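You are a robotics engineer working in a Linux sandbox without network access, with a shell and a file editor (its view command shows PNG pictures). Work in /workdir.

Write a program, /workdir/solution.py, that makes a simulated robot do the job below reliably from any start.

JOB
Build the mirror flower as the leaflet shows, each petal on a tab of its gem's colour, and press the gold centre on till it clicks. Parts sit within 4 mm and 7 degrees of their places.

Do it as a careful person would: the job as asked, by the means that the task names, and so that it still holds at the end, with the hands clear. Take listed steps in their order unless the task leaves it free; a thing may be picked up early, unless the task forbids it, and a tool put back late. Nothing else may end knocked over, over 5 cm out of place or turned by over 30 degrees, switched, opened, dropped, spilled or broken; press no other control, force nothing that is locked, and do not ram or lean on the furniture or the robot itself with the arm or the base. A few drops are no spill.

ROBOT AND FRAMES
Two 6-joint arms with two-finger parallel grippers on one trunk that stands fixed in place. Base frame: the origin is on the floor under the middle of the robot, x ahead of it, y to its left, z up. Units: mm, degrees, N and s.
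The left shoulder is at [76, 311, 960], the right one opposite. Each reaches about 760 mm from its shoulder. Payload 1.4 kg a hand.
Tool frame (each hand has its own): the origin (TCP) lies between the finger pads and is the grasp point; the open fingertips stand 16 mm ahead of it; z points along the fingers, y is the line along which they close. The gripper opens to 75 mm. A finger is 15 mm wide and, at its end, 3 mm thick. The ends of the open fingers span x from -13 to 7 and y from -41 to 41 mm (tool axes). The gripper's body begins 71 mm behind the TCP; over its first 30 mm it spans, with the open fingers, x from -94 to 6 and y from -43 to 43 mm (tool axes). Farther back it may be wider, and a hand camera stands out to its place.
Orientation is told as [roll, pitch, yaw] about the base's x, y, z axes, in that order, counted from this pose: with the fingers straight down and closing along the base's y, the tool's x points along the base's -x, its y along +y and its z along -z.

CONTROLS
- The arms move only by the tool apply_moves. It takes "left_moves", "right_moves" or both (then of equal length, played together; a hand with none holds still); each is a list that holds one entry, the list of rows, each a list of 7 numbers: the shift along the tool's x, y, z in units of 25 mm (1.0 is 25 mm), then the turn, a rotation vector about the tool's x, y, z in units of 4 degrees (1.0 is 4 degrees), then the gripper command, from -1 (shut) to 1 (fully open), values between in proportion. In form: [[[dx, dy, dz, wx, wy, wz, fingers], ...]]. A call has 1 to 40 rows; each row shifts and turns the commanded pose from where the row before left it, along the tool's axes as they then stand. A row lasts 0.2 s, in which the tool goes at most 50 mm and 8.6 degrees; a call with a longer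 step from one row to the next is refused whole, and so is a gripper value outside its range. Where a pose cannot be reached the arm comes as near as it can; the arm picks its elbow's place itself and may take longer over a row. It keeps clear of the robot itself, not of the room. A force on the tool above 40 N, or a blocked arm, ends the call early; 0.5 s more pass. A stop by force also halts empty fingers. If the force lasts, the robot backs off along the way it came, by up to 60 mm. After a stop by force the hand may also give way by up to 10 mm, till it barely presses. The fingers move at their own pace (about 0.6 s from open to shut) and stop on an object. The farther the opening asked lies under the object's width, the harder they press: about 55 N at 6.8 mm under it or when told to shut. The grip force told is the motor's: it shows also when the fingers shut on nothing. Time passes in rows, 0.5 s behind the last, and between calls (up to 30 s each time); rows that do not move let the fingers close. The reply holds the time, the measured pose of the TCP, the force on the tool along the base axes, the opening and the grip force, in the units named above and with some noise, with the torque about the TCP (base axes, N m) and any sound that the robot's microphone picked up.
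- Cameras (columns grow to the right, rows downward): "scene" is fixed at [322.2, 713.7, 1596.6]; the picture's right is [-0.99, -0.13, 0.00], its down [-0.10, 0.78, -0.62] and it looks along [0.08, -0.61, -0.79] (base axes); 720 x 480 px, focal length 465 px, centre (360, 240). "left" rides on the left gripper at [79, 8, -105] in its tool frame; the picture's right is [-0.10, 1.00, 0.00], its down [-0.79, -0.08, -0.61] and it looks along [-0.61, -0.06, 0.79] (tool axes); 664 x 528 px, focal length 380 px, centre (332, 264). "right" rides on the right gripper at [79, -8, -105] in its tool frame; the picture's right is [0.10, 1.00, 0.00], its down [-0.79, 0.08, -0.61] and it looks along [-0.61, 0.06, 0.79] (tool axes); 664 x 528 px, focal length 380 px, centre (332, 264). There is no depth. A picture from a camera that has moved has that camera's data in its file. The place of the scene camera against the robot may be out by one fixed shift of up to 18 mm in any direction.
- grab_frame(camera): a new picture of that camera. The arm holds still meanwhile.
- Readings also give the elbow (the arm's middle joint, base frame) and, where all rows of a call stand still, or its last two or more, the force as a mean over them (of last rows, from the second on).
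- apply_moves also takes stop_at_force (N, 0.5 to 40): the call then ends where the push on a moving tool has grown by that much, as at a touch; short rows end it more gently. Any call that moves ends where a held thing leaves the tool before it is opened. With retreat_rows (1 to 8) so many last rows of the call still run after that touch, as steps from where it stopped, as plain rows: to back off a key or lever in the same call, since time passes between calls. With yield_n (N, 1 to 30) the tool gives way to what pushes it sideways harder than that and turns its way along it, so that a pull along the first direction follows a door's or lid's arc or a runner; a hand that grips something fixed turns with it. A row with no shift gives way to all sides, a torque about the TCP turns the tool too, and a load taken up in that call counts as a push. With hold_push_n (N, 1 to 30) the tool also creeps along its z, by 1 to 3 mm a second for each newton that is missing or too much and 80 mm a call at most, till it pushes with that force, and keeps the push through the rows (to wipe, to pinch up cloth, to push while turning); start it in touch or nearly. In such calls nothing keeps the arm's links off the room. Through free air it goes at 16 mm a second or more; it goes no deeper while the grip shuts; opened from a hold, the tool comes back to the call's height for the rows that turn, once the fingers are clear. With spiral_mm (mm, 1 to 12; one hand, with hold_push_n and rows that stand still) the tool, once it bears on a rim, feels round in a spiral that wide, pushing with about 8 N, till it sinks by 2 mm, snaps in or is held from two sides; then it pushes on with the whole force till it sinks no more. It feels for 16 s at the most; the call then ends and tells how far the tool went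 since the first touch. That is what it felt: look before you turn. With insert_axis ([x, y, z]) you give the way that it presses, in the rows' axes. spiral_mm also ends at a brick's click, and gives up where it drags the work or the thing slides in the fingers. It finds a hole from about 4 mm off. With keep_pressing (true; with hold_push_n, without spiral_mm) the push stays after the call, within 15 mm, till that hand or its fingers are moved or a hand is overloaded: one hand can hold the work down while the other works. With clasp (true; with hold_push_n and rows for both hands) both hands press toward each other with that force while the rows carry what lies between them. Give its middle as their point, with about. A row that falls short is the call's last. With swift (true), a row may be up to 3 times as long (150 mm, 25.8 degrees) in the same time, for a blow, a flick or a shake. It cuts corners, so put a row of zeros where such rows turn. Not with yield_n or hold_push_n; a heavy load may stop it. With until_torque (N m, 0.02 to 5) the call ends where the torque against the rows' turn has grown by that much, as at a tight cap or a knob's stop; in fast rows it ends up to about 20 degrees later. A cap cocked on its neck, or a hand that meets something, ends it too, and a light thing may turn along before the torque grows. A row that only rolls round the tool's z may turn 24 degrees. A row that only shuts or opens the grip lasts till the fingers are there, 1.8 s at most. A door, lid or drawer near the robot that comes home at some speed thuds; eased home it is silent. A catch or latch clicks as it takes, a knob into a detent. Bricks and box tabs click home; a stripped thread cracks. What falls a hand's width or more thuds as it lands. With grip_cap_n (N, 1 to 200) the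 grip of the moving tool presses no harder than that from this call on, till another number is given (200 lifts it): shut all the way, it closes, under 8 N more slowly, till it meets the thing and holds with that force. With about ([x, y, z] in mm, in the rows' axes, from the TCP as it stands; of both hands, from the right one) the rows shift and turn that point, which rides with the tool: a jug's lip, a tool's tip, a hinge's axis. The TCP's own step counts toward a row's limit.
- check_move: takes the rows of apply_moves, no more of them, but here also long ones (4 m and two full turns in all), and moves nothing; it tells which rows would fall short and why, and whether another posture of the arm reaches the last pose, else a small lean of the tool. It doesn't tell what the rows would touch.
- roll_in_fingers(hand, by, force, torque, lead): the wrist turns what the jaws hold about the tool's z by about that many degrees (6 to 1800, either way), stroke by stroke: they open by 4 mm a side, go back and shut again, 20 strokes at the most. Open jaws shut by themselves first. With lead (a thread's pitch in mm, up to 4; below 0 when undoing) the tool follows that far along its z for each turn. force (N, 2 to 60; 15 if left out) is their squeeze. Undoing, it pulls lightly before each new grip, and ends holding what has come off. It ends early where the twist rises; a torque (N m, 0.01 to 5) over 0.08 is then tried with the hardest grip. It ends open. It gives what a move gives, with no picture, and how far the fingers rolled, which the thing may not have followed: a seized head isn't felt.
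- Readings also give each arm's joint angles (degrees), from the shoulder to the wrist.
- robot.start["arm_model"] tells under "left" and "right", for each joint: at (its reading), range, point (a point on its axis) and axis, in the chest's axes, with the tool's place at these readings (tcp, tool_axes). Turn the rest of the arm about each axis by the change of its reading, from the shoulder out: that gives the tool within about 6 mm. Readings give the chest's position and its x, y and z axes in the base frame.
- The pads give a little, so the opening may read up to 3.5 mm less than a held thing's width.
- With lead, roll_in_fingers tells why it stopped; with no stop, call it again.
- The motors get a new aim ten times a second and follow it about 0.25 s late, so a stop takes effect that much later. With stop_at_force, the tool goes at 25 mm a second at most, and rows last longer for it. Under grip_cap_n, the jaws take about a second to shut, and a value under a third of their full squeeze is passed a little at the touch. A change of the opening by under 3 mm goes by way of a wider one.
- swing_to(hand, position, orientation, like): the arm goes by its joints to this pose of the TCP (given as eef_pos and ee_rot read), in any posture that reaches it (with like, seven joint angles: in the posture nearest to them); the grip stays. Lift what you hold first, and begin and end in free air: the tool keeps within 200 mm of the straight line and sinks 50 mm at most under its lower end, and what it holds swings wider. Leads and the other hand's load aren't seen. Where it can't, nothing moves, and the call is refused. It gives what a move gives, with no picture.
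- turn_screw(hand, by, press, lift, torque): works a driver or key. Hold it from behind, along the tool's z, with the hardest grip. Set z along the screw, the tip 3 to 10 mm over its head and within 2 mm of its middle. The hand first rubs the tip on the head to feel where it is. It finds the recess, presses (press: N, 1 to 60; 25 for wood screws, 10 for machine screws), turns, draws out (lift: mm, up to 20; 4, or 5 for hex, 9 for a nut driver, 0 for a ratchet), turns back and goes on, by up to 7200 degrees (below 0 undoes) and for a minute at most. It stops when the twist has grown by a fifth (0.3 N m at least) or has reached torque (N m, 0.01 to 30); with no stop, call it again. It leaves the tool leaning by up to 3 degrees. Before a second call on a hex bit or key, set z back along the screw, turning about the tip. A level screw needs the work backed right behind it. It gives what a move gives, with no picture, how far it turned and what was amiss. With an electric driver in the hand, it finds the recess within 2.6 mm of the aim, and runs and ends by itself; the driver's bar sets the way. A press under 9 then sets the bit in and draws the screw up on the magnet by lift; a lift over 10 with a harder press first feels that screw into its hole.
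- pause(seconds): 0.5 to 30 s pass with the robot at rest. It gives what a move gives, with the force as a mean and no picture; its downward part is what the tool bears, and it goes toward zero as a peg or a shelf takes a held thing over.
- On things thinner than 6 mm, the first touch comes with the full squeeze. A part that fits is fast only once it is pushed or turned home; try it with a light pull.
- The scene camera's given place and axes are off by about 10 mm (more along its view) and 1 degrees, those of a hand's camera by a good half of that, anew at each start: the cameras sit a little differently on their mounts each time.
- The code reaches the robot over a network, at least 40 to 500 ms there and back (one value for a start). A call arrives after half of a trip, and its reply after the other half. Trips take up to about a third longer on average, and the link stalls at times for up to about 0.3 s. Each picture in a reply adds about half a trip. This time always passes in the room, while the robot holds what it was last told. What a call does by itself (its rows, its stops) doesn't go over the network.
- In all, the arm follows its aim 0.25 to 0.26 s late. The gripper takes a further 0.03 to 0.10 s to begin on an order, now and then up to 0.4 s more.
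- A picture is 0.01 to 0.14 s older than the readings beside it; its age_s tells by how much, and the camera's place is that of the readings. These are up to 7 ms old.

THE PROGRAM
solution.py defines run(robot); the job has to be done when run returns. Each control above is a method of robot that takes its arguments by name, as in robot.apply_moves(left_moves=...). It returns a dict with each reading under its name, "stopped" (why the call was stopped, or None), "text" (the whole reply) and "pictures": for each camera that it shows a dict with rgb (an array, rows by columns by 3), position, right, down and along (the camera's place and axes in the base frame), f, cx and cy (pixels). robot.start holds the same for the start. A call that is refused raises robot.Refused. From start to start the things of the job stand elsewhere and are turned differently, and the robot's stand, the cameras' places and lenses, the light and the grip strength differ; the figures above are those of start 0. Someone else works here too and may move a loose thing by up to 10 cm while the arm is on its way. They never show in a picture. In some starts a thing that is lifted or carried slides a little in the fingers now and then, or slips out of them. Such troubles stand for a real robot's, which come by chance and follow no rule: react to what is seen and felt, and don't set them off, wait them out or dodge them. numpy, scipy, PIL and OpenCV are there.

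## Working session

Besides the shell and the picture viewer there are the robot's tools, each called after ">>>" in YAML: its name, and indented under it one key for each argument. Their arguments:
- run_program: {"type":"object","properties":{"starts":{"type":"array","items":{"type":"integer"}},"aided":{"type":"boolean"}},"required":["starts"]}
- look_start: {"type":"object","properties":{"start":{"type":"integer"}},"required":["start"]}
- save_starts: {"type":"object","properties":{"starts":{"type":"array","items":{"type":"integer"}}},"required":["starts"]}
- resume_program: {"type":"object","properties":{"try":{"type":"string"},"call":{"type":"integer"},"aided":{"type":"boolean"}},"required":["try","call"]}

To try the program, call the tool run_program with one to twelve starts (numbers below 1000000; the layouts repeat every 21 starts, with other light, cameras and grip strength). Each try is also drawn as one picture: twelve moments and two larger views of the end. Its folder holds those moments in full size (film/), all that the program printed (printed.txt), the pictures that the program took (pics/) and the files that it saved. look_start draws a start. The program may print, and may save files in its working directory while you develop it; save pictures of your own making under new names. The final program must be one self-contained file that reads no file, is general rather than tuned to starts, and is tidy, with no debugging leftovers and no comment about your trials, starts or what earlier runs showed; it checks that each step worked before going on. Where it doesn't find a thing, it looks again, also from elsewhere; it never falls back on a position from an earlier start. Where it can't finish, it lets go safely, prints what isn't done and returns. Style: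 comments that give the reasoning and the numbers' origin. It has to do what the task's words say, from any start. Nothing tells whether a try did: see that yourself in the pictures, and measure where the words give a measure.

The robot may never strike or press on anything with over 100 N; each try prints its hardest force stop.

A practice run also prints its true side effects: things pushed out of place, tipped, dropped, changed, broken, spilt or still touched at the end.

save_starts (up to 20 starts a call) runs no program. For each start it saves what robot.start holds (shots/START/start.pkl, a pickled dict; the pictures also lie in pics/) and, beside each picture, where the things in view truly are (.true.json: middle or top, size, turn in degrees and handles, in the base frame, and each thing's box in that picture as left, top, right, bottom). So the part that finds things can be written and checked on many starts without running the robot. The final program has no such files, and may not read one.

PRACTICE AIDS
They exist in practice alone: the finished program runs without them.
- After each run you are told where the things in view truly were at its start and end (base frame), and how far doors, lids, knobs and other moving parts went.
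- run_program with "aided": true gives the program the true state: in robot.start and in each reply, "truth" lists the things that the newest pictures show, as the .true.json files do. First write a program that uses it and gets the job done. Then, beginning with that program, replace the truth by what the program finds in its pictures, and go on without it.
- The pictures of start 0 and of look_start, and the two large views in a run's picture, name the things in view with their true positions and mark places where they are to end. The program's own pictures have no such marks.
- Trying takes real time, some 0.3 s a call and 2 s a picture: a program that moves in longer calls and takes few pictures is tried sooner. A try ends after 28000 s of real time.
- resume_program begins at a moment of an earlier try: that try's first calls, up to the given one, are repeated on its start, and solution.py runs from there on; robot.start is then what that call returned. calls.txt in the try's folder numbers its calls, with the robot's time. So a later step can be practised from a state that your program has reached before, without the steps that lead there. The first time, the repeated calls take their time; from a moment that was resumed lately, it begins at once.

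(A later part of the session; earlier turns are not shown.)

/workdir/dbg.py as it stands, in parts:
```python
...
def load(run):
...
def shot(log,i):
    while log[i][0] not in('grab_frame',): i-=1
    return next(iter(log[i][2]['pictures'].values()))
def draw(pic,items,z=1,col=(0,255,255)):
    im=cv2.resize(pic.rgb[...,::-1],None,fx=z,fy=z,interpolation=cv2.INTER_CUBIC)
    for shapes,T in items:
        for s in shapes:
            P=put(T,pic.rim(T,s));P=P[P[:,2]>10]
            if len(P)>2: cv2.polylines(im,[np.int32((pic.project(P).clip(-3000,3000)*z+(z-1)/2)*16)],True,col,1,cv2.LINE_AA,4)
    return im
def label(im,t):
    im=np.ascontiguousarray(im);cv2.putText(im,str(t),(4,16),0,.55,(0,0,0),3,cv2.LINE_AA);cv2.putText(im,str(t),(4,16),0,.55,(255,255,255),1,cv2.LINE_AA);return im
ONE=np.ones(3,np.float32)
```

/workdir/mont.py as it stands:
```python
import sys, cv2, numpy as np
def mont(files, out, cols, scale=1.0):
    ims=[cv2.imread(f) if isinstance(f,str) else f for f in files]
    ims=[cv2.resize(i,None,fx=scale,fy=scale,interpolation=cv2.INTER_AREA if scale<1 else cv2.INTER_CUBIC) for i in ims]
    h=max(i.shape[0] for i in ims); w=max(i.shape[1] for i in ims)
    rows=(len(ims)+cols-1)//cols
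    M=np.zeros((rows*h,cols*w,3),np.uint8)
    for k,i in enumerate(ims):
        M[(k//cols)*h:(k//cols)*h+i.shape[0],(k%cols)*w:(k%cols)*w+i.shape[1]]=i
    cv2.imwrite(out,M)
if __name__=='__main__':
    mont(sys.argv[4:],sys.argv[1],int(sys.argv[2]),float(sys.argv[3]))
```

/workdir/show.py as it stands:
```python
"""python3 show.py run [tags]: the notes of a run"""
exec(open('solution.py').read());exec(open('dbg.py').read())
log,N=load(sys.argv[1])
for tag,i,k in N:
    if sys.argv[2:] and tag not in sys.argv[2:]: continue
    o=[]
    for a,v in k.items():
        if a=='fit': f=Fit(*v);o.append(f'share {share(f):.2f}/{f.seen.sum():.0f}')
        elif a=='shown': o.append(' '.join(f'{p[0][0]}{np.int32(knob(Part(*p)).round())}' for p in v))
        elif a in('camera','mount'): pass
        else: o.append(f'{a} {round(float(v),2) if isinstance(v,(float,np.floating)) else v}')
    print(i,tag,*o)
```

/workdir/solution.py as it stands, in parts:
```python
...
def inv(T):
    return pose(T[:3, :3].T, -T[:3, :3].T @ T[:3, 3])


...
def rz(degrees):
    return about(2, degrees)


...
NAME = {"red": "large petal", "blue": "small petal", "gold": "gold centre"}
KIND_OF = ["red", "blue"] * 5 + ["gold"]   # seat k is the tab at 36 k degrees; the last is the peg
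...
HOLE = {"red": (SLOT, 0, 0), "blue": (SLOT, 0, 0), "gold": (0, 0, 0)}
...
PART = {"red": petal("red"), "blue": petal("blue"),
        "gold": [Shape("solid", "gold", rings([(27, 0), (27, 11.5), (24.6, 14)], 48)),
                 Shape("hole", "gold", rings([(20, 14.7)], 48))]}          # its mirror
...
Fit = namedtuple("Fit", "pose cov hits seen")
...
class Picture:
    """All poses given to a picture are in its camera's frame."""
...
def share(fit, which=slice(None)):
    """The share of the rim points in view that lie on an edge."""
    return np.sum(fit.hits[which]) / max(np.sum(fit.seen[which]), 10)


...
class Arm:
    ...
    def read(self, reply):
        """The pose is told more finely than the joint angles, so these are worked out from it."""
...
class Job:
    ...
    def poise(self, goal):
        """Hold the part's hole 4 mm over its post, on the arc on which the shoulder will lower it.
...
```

View /workdir/runs/013_start7/film.png

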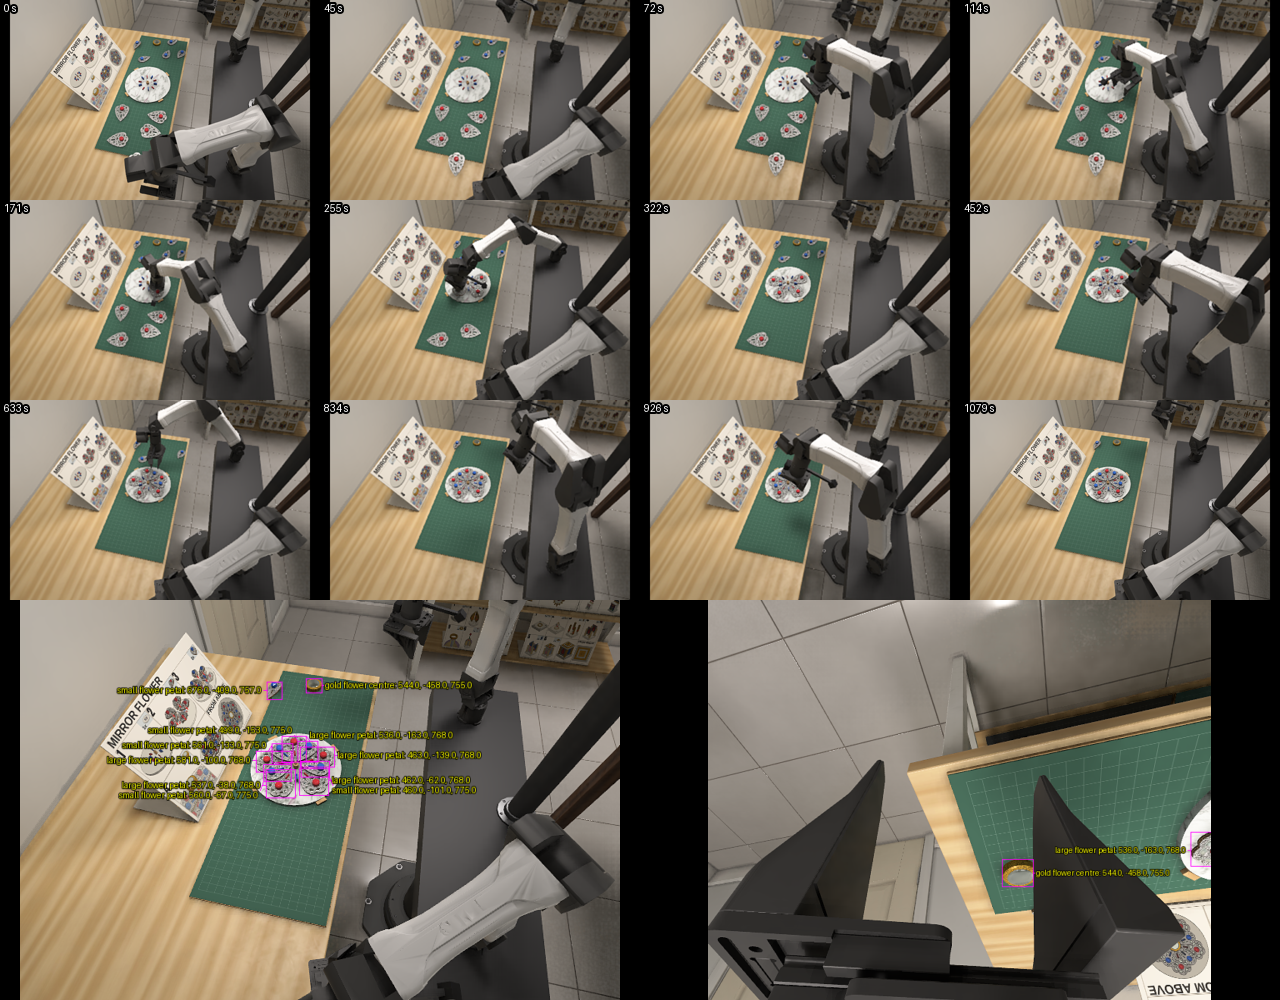

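```bash
cd /workdir; python3 show.py 013_start7 blob | grep -E 'blue at \[ *(6[6-9]|7)' | head -30; python3 - <<'EOF'
exec(open('solution.py').read());exec(open('dbg.py').read())
log,N=load('013_start7')
ims=[]
for i in (165,167,199,205,256,311):
    s=shot(log,i);p=Picture(s,ONE)
    items=[(PART[k['kind']],k['fit'][0]) for t,j,k in N if t=='blob' and j==i]
    ims.append(label(draw(p,items),i))
mont(ims,'v.png',3,.8)
EOF
```

```text
52 blob kind blue at [ 674.41 -398.47  768.19] size 1.06 share 0.48/29
92 blob kind blue at [ 686.23 -416.32  767.46] size 0.93 share 0.50/26
161 blob kind blue at [ 686.88 -414.92  770.52] size 0.95 share 0.39/57
165 blob kind blue at [ 684.4  -421.84  770.52] size 0.92 share 0.39/33
167 blob kind blue at [ 685.41 -422.83  770.52] size 1.0 share 0.36/61
174 blob kind blue at [ 681.82 -405.28  770.52] size 0.88 share 0.36/22
176 blob kind blue at [ 683.17 -405.25  770.52] size 1.08 share 0.39/31
180 blob kind blue at [ 690.99 -418.37  770.52] size 0.84 share 0.47/17
184 blob kind blue at [ 686.59 -412.57  770.52] size 1.13 share 0.37/43
193 blob kind blue at [ 682.92 -423.29  770.52] size 0.92 share 0.30/47
195 blob kind blue at [ 689.23 -424.2   770.52] size 0.98 share 0.35/40
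197 blob kind blue at [ 685.46 -425.52  770.52] size 0.98 share 0.33/45
199 blob kind blue at [ 687.03 -424.34  770.52] size 1.11 share 0.41/85
201 blob kind blue at [ 685.58 -414.39  770.52] size 0.75 share 0.18/33
205 blob kind blue at [ 683.49 -422.71  770.52] size 1.14 share 0.38/81
207 blob kind blue at [ 683.89 -423.03  770.52] size 1.3 share 0.24/107
224 blob kind blue at [ 684.28 -424.33  770.18] size 0.93 share 0.36/28
226 blob kind blue at [ 686.87 -423.8   770.18] size 0.93 share 0.33/61
233 blob kind blue at [ 680.81 -401.05  770.18] size 0.88 share 0.35/23
252 blob kind blue at [ 683.68 -424.48  770.21] size 0.83 share 0.27/63
254 blob kind blue at [ 685.28 -422.67  770.21] size 0.93 share 0.40/30
256 blob kind blue at [ 686.11 -422.79  770.21] size 1.0 share 0.46/59
258 blob kind blue at [ 681.16 -419.47  770.21] size 1.1 share 0.29/48
311 blob kind blue at [ 684.22 -421.79  770.32] size 0.91 share 0.15/252
313 blob kind blue at [ 684.67 -422.11  770.32] size 0.93 share 0.32/31
315 blob kind blue at [ 686.85 -423.64  770.32] size 0.94 share 0.40/60
322 blob kind blue at [ 682.05 -404.15  770.32] size 0.98 share 0.39/23
324 blob kind blue at [ 680.31 -403.57  770.32] size 1.08 share 0.43/30
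328 blob kind blue at [ 690.41 -421.45  770.32] size 0.84 share 0.53/17
332 blob kind blue at [ 688.62 -412.78  770.32] size 1.12 share 0.40/43
```

View /workdir/v.png

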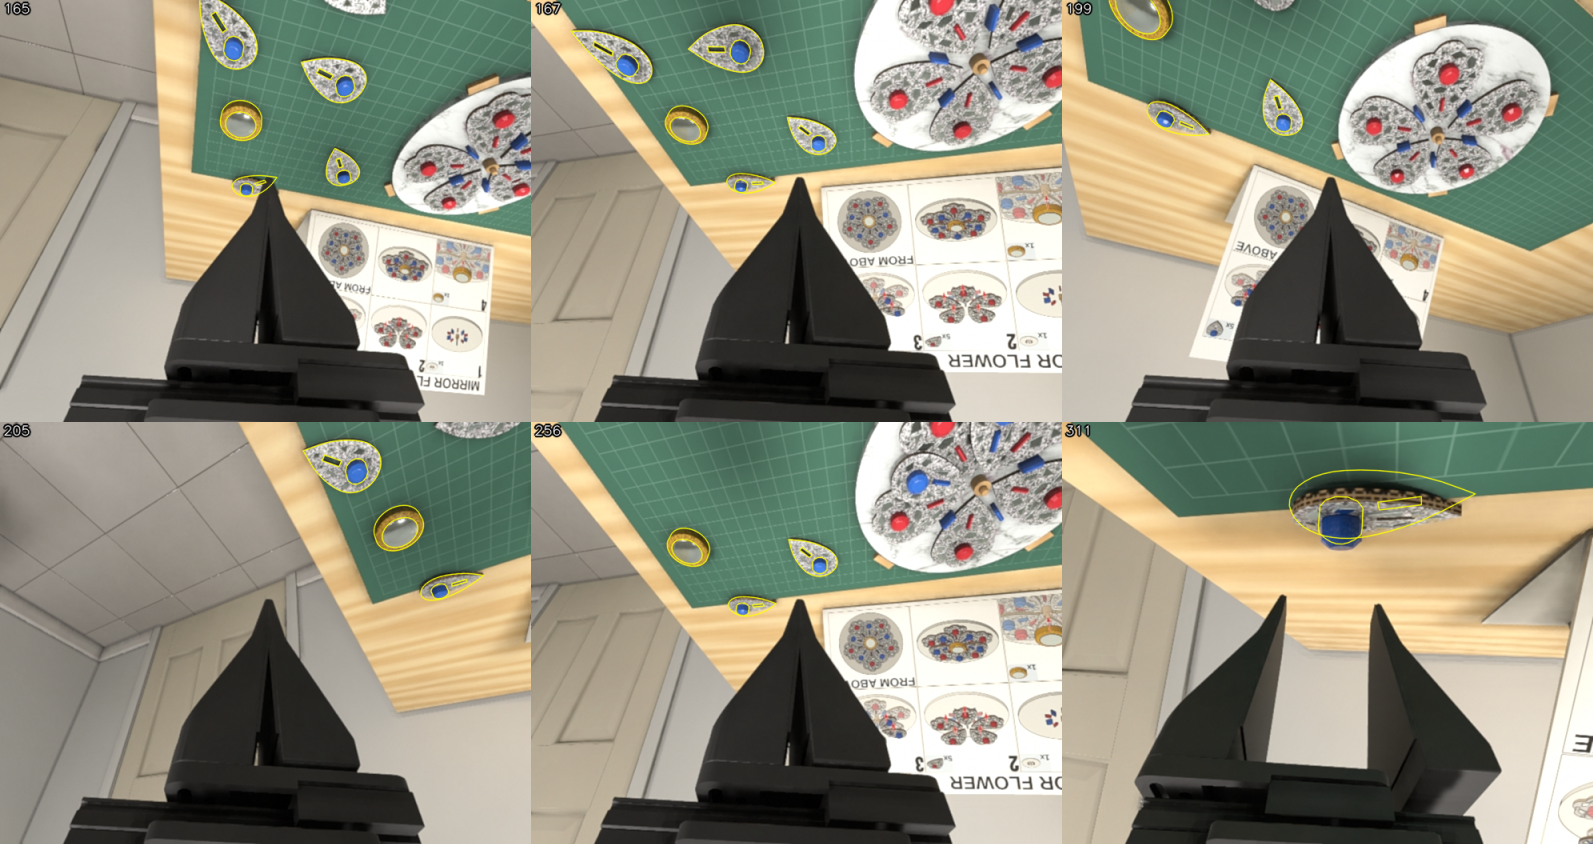

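```bash
cd /workdir; cat > t8.py <<'EOF'
exec(open('solution.py').read());exec(open('dbg.py').read())
rows=[]
for run in sys.argv[1:]:
    log,N=load(run)
    for t,i,k in N:
        if t=='carry': txt=k['text'];name=txt.split()[0]
        if t=='poise': m=k['miss']
        if t=='sunk':
            o=log[i][2];yaw=o[name+'_ee_rot'][2];q=o[name+'_joint angles'];side=1 if name=='left' else -1
            sw=-side*q[0]
            f=lambda v,a:(rz(-a)[:3,:3]@v[3:])
            ok=k['left'][5]>-5
            print(run[:11],i,txt.split()[0][0],txt.split()[1][:3],txt.split('->')[1].ljust(24),'elb %3.0f'%q[3],'OK ' if ok else 'BAD','poise(rad)',f(m,sw),'left(rad)',f(k['left'],sw),'left(head)',f(k['left'],yaw)[:2])
            if ok: rows.append(np.r_[f(k['left'],sw)[:2],f(k['left'],yaw)[:2]])
print(np.mean(rows,0),np.std(rows,0))
EOF
python3 t8.py 010_start3 013_start20 013_start23 013_start7
```

```text
010_start3 52 l red  2 turn -15 lean 0       elb  74 OK  poise(rad) [0.38 0.54 0.85] left(rad) [ 2.37  0.79 -0.05] left(head) [ 1.32 -2.12]
010_start3 70 l red  6 turn 15 lean 0        elb  80 OK  poise(rad) [-0.42 -0.38 -0.55] left(rad) [ 0.82 -1.29 -0.92] left(head) [1.44 0.54]
010_start3 92 l red  0 turn -15 lean 20      elb  54 OK  poise(rad) [-0.34 -0.44  0.07] left(rad) [ 0.09  0.13 -0.07] left(head) [0.12 0.1 ]
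010_start3 110 l red  8 turn 45 lean 20       elb  59 OK  poise(rad) [0.45 1.13 0.97] left(rad) [ 0.25  1.03 -0.22] left(head) [0.51 0.93]
010_start3 128 l red  4 turn 75 lean 0        elb 108 OK  poise(rad) [ 1.34 -0.34  1.81] left(rad) [ 0.17 -0.55 -0.5 ] left(head) [0.51 0.28]
010_start3 174 r blu  7 turn 45 lean 0        elb  75 OK  poise(rad) [ 1.02 -0.61  2.8 ] left(rad) [ 1.04 -2.02 -0.59] left(head) [1.91 1.25]
010_start3 192 r blu  5 turn -45 lean 10      elb  66 OK  poise(rad) [ 0.2  -0.13  0.76] left(rad) [ 0.96  0.17 -0.7 ] left(head) [ 0.26 -0.94]
010_start3 213 r blu  9 turn 45 lean 20       elb  47 BAD poise(rad) [-0.52 -0.26  0.82] left(rad) [-5.92 -1.08 -9.56] left(head) [-4.74 -3.71]
010_start3 227 r blu  9 turn 45 lean 20       elb  50 OK  poise(rad) [-0.75 -0.51 -3.1 ] left(rad) [ 1.62 -0.96  0.19] left(head) [ 1.88 -0.08]
010_start3 267 r blu  3 turn -45 lean 20      elb  45 OK  poise(rad) [-6.22 -0.67 -9.43] left(rad) [ 1.08 -0.18 -0.68] left(head) [ 1.01 -0.43]
010_start3 291 r blu  1 turn 15 lean 35       elb  62 OK  poise(rad) [ 1.57 -0.31  2.15] left(rad) [0.66 0.41 0.46] left(head) [0.72 0.28]
010_start3 310 r gol  10 turn -75 lean 20     elb  65 OK  poise(rad) [1.09 0.08 0.33] left(rad) [0.04 0.64 0.62] left(head) [0.05 0.64]
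013_start20 56 l red  4 turn 75 lean 0        elb  82 OK  poise(rad) [0.48 1.22 1.4 ] left(rad) [ 2.31  0.17 -0.68] left(head) [-0.27  2.3 ]
013_start20 76 l red  2 turn -45 lean 20      elb  65 OK  poise(rad) [1.05 1.15 1.73] left(rad) [ 0.68  0.79 -0.59] left(head) [ 1.02 -0.24]
013_start20 91 l red  6 turn 45 lean 20       elb  58 OK  poise(rad) [ 1.01 -0.11  1.68] left(rad) [ 1.23 -0.02 -0.87] left(head) [0.78 0.95]
013_start20 115 r red  8 turn -15 lean 0       elb  78 OK  poise(rad) [ 0.14 -0.38 -0.24] left(rad) [ 0.79  0.04 -1.47] left(head) [-0.2   0.77]
013_start20 132 l red  0 turn -45 lean 35      elb  58 OK  poise(rad) [0.81 0.1  1.03] left(rad) [ 0.37  0.51 -0.17] left(head) [0.27 0.57]
013_start20 158 r blu  7 turn 45 lean 0        elb  87 OK  poise(rad) [1.51 0.09 1.57] left(rad) [ 0.7  -0.08 -1.44] left(head) [0.18 0.68]
013_start20 182 r blu  9 turn 15 lean 20       elb  63 OK  poise(rad) [ 1.01 -0.03  0.51] left(rad) [ 1.72  0.57 -0.91] left(head) [0.81 1.62]
013_start20 198 r blu  3 turn -75 lean 20      elb  75 OK  poise(rad) [ 0.74 -0.44  1.23] left(rad) [ 1.19 -0.38 -1.53] left(head) [ 1.22 -0.28]
013_start20 217 r blu  5 turn -75 lean 20      elb  94 BAD poise(rad) [-0.13 -0.67 -0.91] left(rad) [ -1.18  -0.95 -11.48] left(head) [-1.27  0.83]
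013_start20 224 r blu  5 turn -75 lean 20      elb  95 OK  poise(rad) [0.47 0.27 0.11] left(rad) [ 1.46  1.39 -1.45] left(head) [ 1.76 -0.99]
013_start20 244 r blu  1 turn -15 lean 25      elb  66 OK  poise(rad) [0.41 0.24 1.61] left(rad) [ 1.47  0.41 -0.93] left(head) [1.38 0.65]
013_start20 266 r gol  10 turn -15 lean 20     elb  76 BAD poise(rad) [1.04 0.18 1.01] left(rad) [ -0.99   0.92 -11.37] left(head) [-1.32  0.24]
013_start20 274 r gol  10 turn -15 lean 20     elb  85 OK  poise(rad) [ 0.04 -0.49  0.24] left(rad) [-0.31  0.54 -0.29] left(head) [-0.56  0.28]
013_start23 49 l red  4 turn 75 lean 0        elb  82 OK  poise(rad) [0.34 0.16 0.22] left(rad) [ 1.86 -0.99 -0.62] left(head) [0.91 1.9 ]
013_start23 68 l red  2 turn -45 lean 20      elb  63 OK  poise(rad) [0.17 0.76 0.59] left(rad) [ 0.7   0.04 -0.17] left(head) [ 0.37 -0.6 ]
013_start23 87 l red  6 turn 45 lean 20       elb  60 OK  poise(rad) [-0.02 -0.28  1.29] left(rad) [ 0.9  -0.21 -0.08] left(head) [0.74 0.55]
013_start23 108 r red  8 turn -15 lean 0       elb  79 OK  poise(rad) [1.13 0.07 1.99] left(rad) [ 0.68 -0.6  -0.92] left(head) [0.37 0.82]
013_start23 127 l red  0 turn -45 lean 35      elb  58 OK  poise(rad) [-0.41 -0.17 -0.79] left(rad) [ 0.35 -0.02 -0.  ] left(head) [0.35 0.04]
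013_start23 147 r blu  7 turn 45 lean 0        elb  89 OK  poise(rad) [ 0.82 -0.52  0.5 ] left(rad) [ 0.71 -0.11 -1.76] left(head) [0.16 0.7 ]
013_start23 162 r blu  5 turn -45 lean 0       elb  92 BAD poise(rad) [-1.32 -0.67 -1.32] left(rad) [ -3.24  -0.63 -11.27] left(head) [-0.72  3.22]
013_start23 174 r blu  5 turn -45 lean 0       elb  94 OK  poise(rad) [ 0.59 -0.58  0.13] left(rad) [ 0.19  0.74 -1.88] left(head) [ 0.74 -0.17]
013_start23 192 r blu  1 turn -15 lean 25      elb  65 OK  poise(rad) [0.64 0.14 1.93] left(rad) [ 1.71 -0.21 -0.77] left(head) [1.69 0.3 ]
013_start23 223 l blu  3 turn -45 lean 0       elb  69 OK  poise(rad) [-0.59  0.56 -1.22] left(rad) [ 0.37  1.1  -0.35] left(head) [ 1.06 -0.46]
013_start23 254 r blu  9 turn 15 lean 20       elb  68 OK  poise(rad) [-0.33  0.23 -0.09] left(rad) [ 0.56 -2.13 -0.43] left(head) [ 1.97 -0.99]
013_start23 274 r gol  10 turn 75 lean 0       elb  55 OK  poise(rad) [-0.08 -0.96 -0.28] left(rad) [-0.46 -1.01 -0.55] left(head) [ 0.85 -0.7 ]
013_start7 72 l red  4 turn 135 lean 25      elb  64 OK  poise(rad) [ 0.88  0.18 -0.52] left(rad) [ 1.98 -0.56 -1.39] left(head) [1.82 0.96]
013_start7 89 l red  6 turn 75 lean 35       elb  53 OK  poise(rad) [ 0.6  -0.8   1.45] left(rad) [ 0.38 -0.54 -0.64] left(head) [ 0.56 -0.35]
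013_start7 108 r red  2 turn -75 lean 30      elb  53 OK  poise(rad) [ 0.01 -1.1   0.65] left(rad) [ 1.23 -0.36 -0.77] left(head) [1.2  0.44]
013_start7 127 r red  0 turn 45 lean 35       elb  59 OK  poise(rad) [0.79 0.8  0.02] left(rad) [ 1.13  0.51 -0.15] left(head) [ 1.24 -0.05]
013_start7 158 r red  8 turn 45 lean 20       elb  67 OK  poise(rad) [-0.54 -0.17 -1.01] left(rad) [ 0.34  0.3  -0.37] left(head) [0.05 0.45]
013_start7 219 r blu  5 turn -45 lean 0       elb  86 OK  poise(rad) [ 0.26  0.14 -0.94] left(rad) [ 0.37  1.51 -1.91] left(head) [ 1.4  -0.68]
013_start7 247 r blu  7 turn 15 lean 0        elb  76 OK  poise(rad) [-0.33  1.03  0.03] left(rad) [-0.13 -0.67 -1.25] left(head) [0.68 0.02]
013_start7 271 r blu  9 turn 45 lean 25       elb  62 OK  poise(rad) [ 0.43  0.04 -0.1 ] left(rad) [ 0.42  1.37 -1.48] left(head) [0.22 1.42]
013_start7 288 r blu  1 turn -15 lean 30      elb  58 BAD poise(rad) [-0.76  0.12 -2.01] left(rad) [ -0.91   1.1  -11.39] left(head) [-1.    1.02]
013_start7 297 r blu  1 turn -15 lean 30      elb  58 BAD poise(rad) [0.03 0.15 0.22] left(rad) [ -0.72   1.27 -11.96] left(head) [-0.82  1.21]
013_start7 306 r blu  1 turn -15 lean 30      elb  60 OK  poise(rad) [-0.3  -0.21 -1.52] left(rad) [ 1.32 -0.65 -1.16] left(head) [ 1.36 -0.55]
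[ 0.84 -0.01  0.81  0.23] [0.67 0.82 0.64 0.84]
```

```bash
cd /workdir; cat > t9.py <<'EOF'
exec(open('solution.py').read());exec(open('dbg.py').read())
D={k:[] for k in NAME}
for run in sys.argv[1:]:
    log,N=load(run)
    for t,i,k in N:
        if t=='seated' and share(Fit(*k['fit']))>.4:
            kind=KIND_OF[k['k']];T=k['fit'][0];los=inv(T)[:3,3]-HOLE[kind]
            D[kind].append(np.r_[los,k['off'][3:]])
for kind,d in D.items():
    d=np.array(d);A=np.vstack([np.c_[r[:3,None],np.eye(3)] for r in d]);b=d[:,3:].ravel()
    x=np.linalg.lstsq(A,b,rcond=None)[0];res=(b-A@x).reshape(-1,3);cov=np.linalg.inv(A.T@A)*res.var()
    print(kind,len(d),'scale %%, const',x*[100,1,1,1],'+-',np.sqrt(np.diag(cov))*[100,1,1,1],'res',res.std(0),'mean',d.mean(0))
EOF
python3 t9.py 010_start3 013_start20 013_start23 013_start7
```

```text
red 20 scale %%, const [ 0.51 -0.04  0.07 -0.06] +- [0.06 0.06 0.05 0.1 ] res [0.28 0.27 0.15] mean [-20.55 -15.03 140.74  -0.14  -0.01   0.66]
blue 19 scale %%, const [ 0.5  -0.08  0.16  0.31] +- [0.1  0.08 0.07 0.16] res [0.31 0.38 0.16] mean [-49.25   6.99 147.85  -0.32   0.2    1.05]
gold 3 scale %%, const [-0.29  0.02  0.06  0.2 ] +- [0.1  0.11 0.06 0.14] res [0.08 0.14 0.09] mean [-90.01  -8.48 118.4    0.29   0.09  -0.15]
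```

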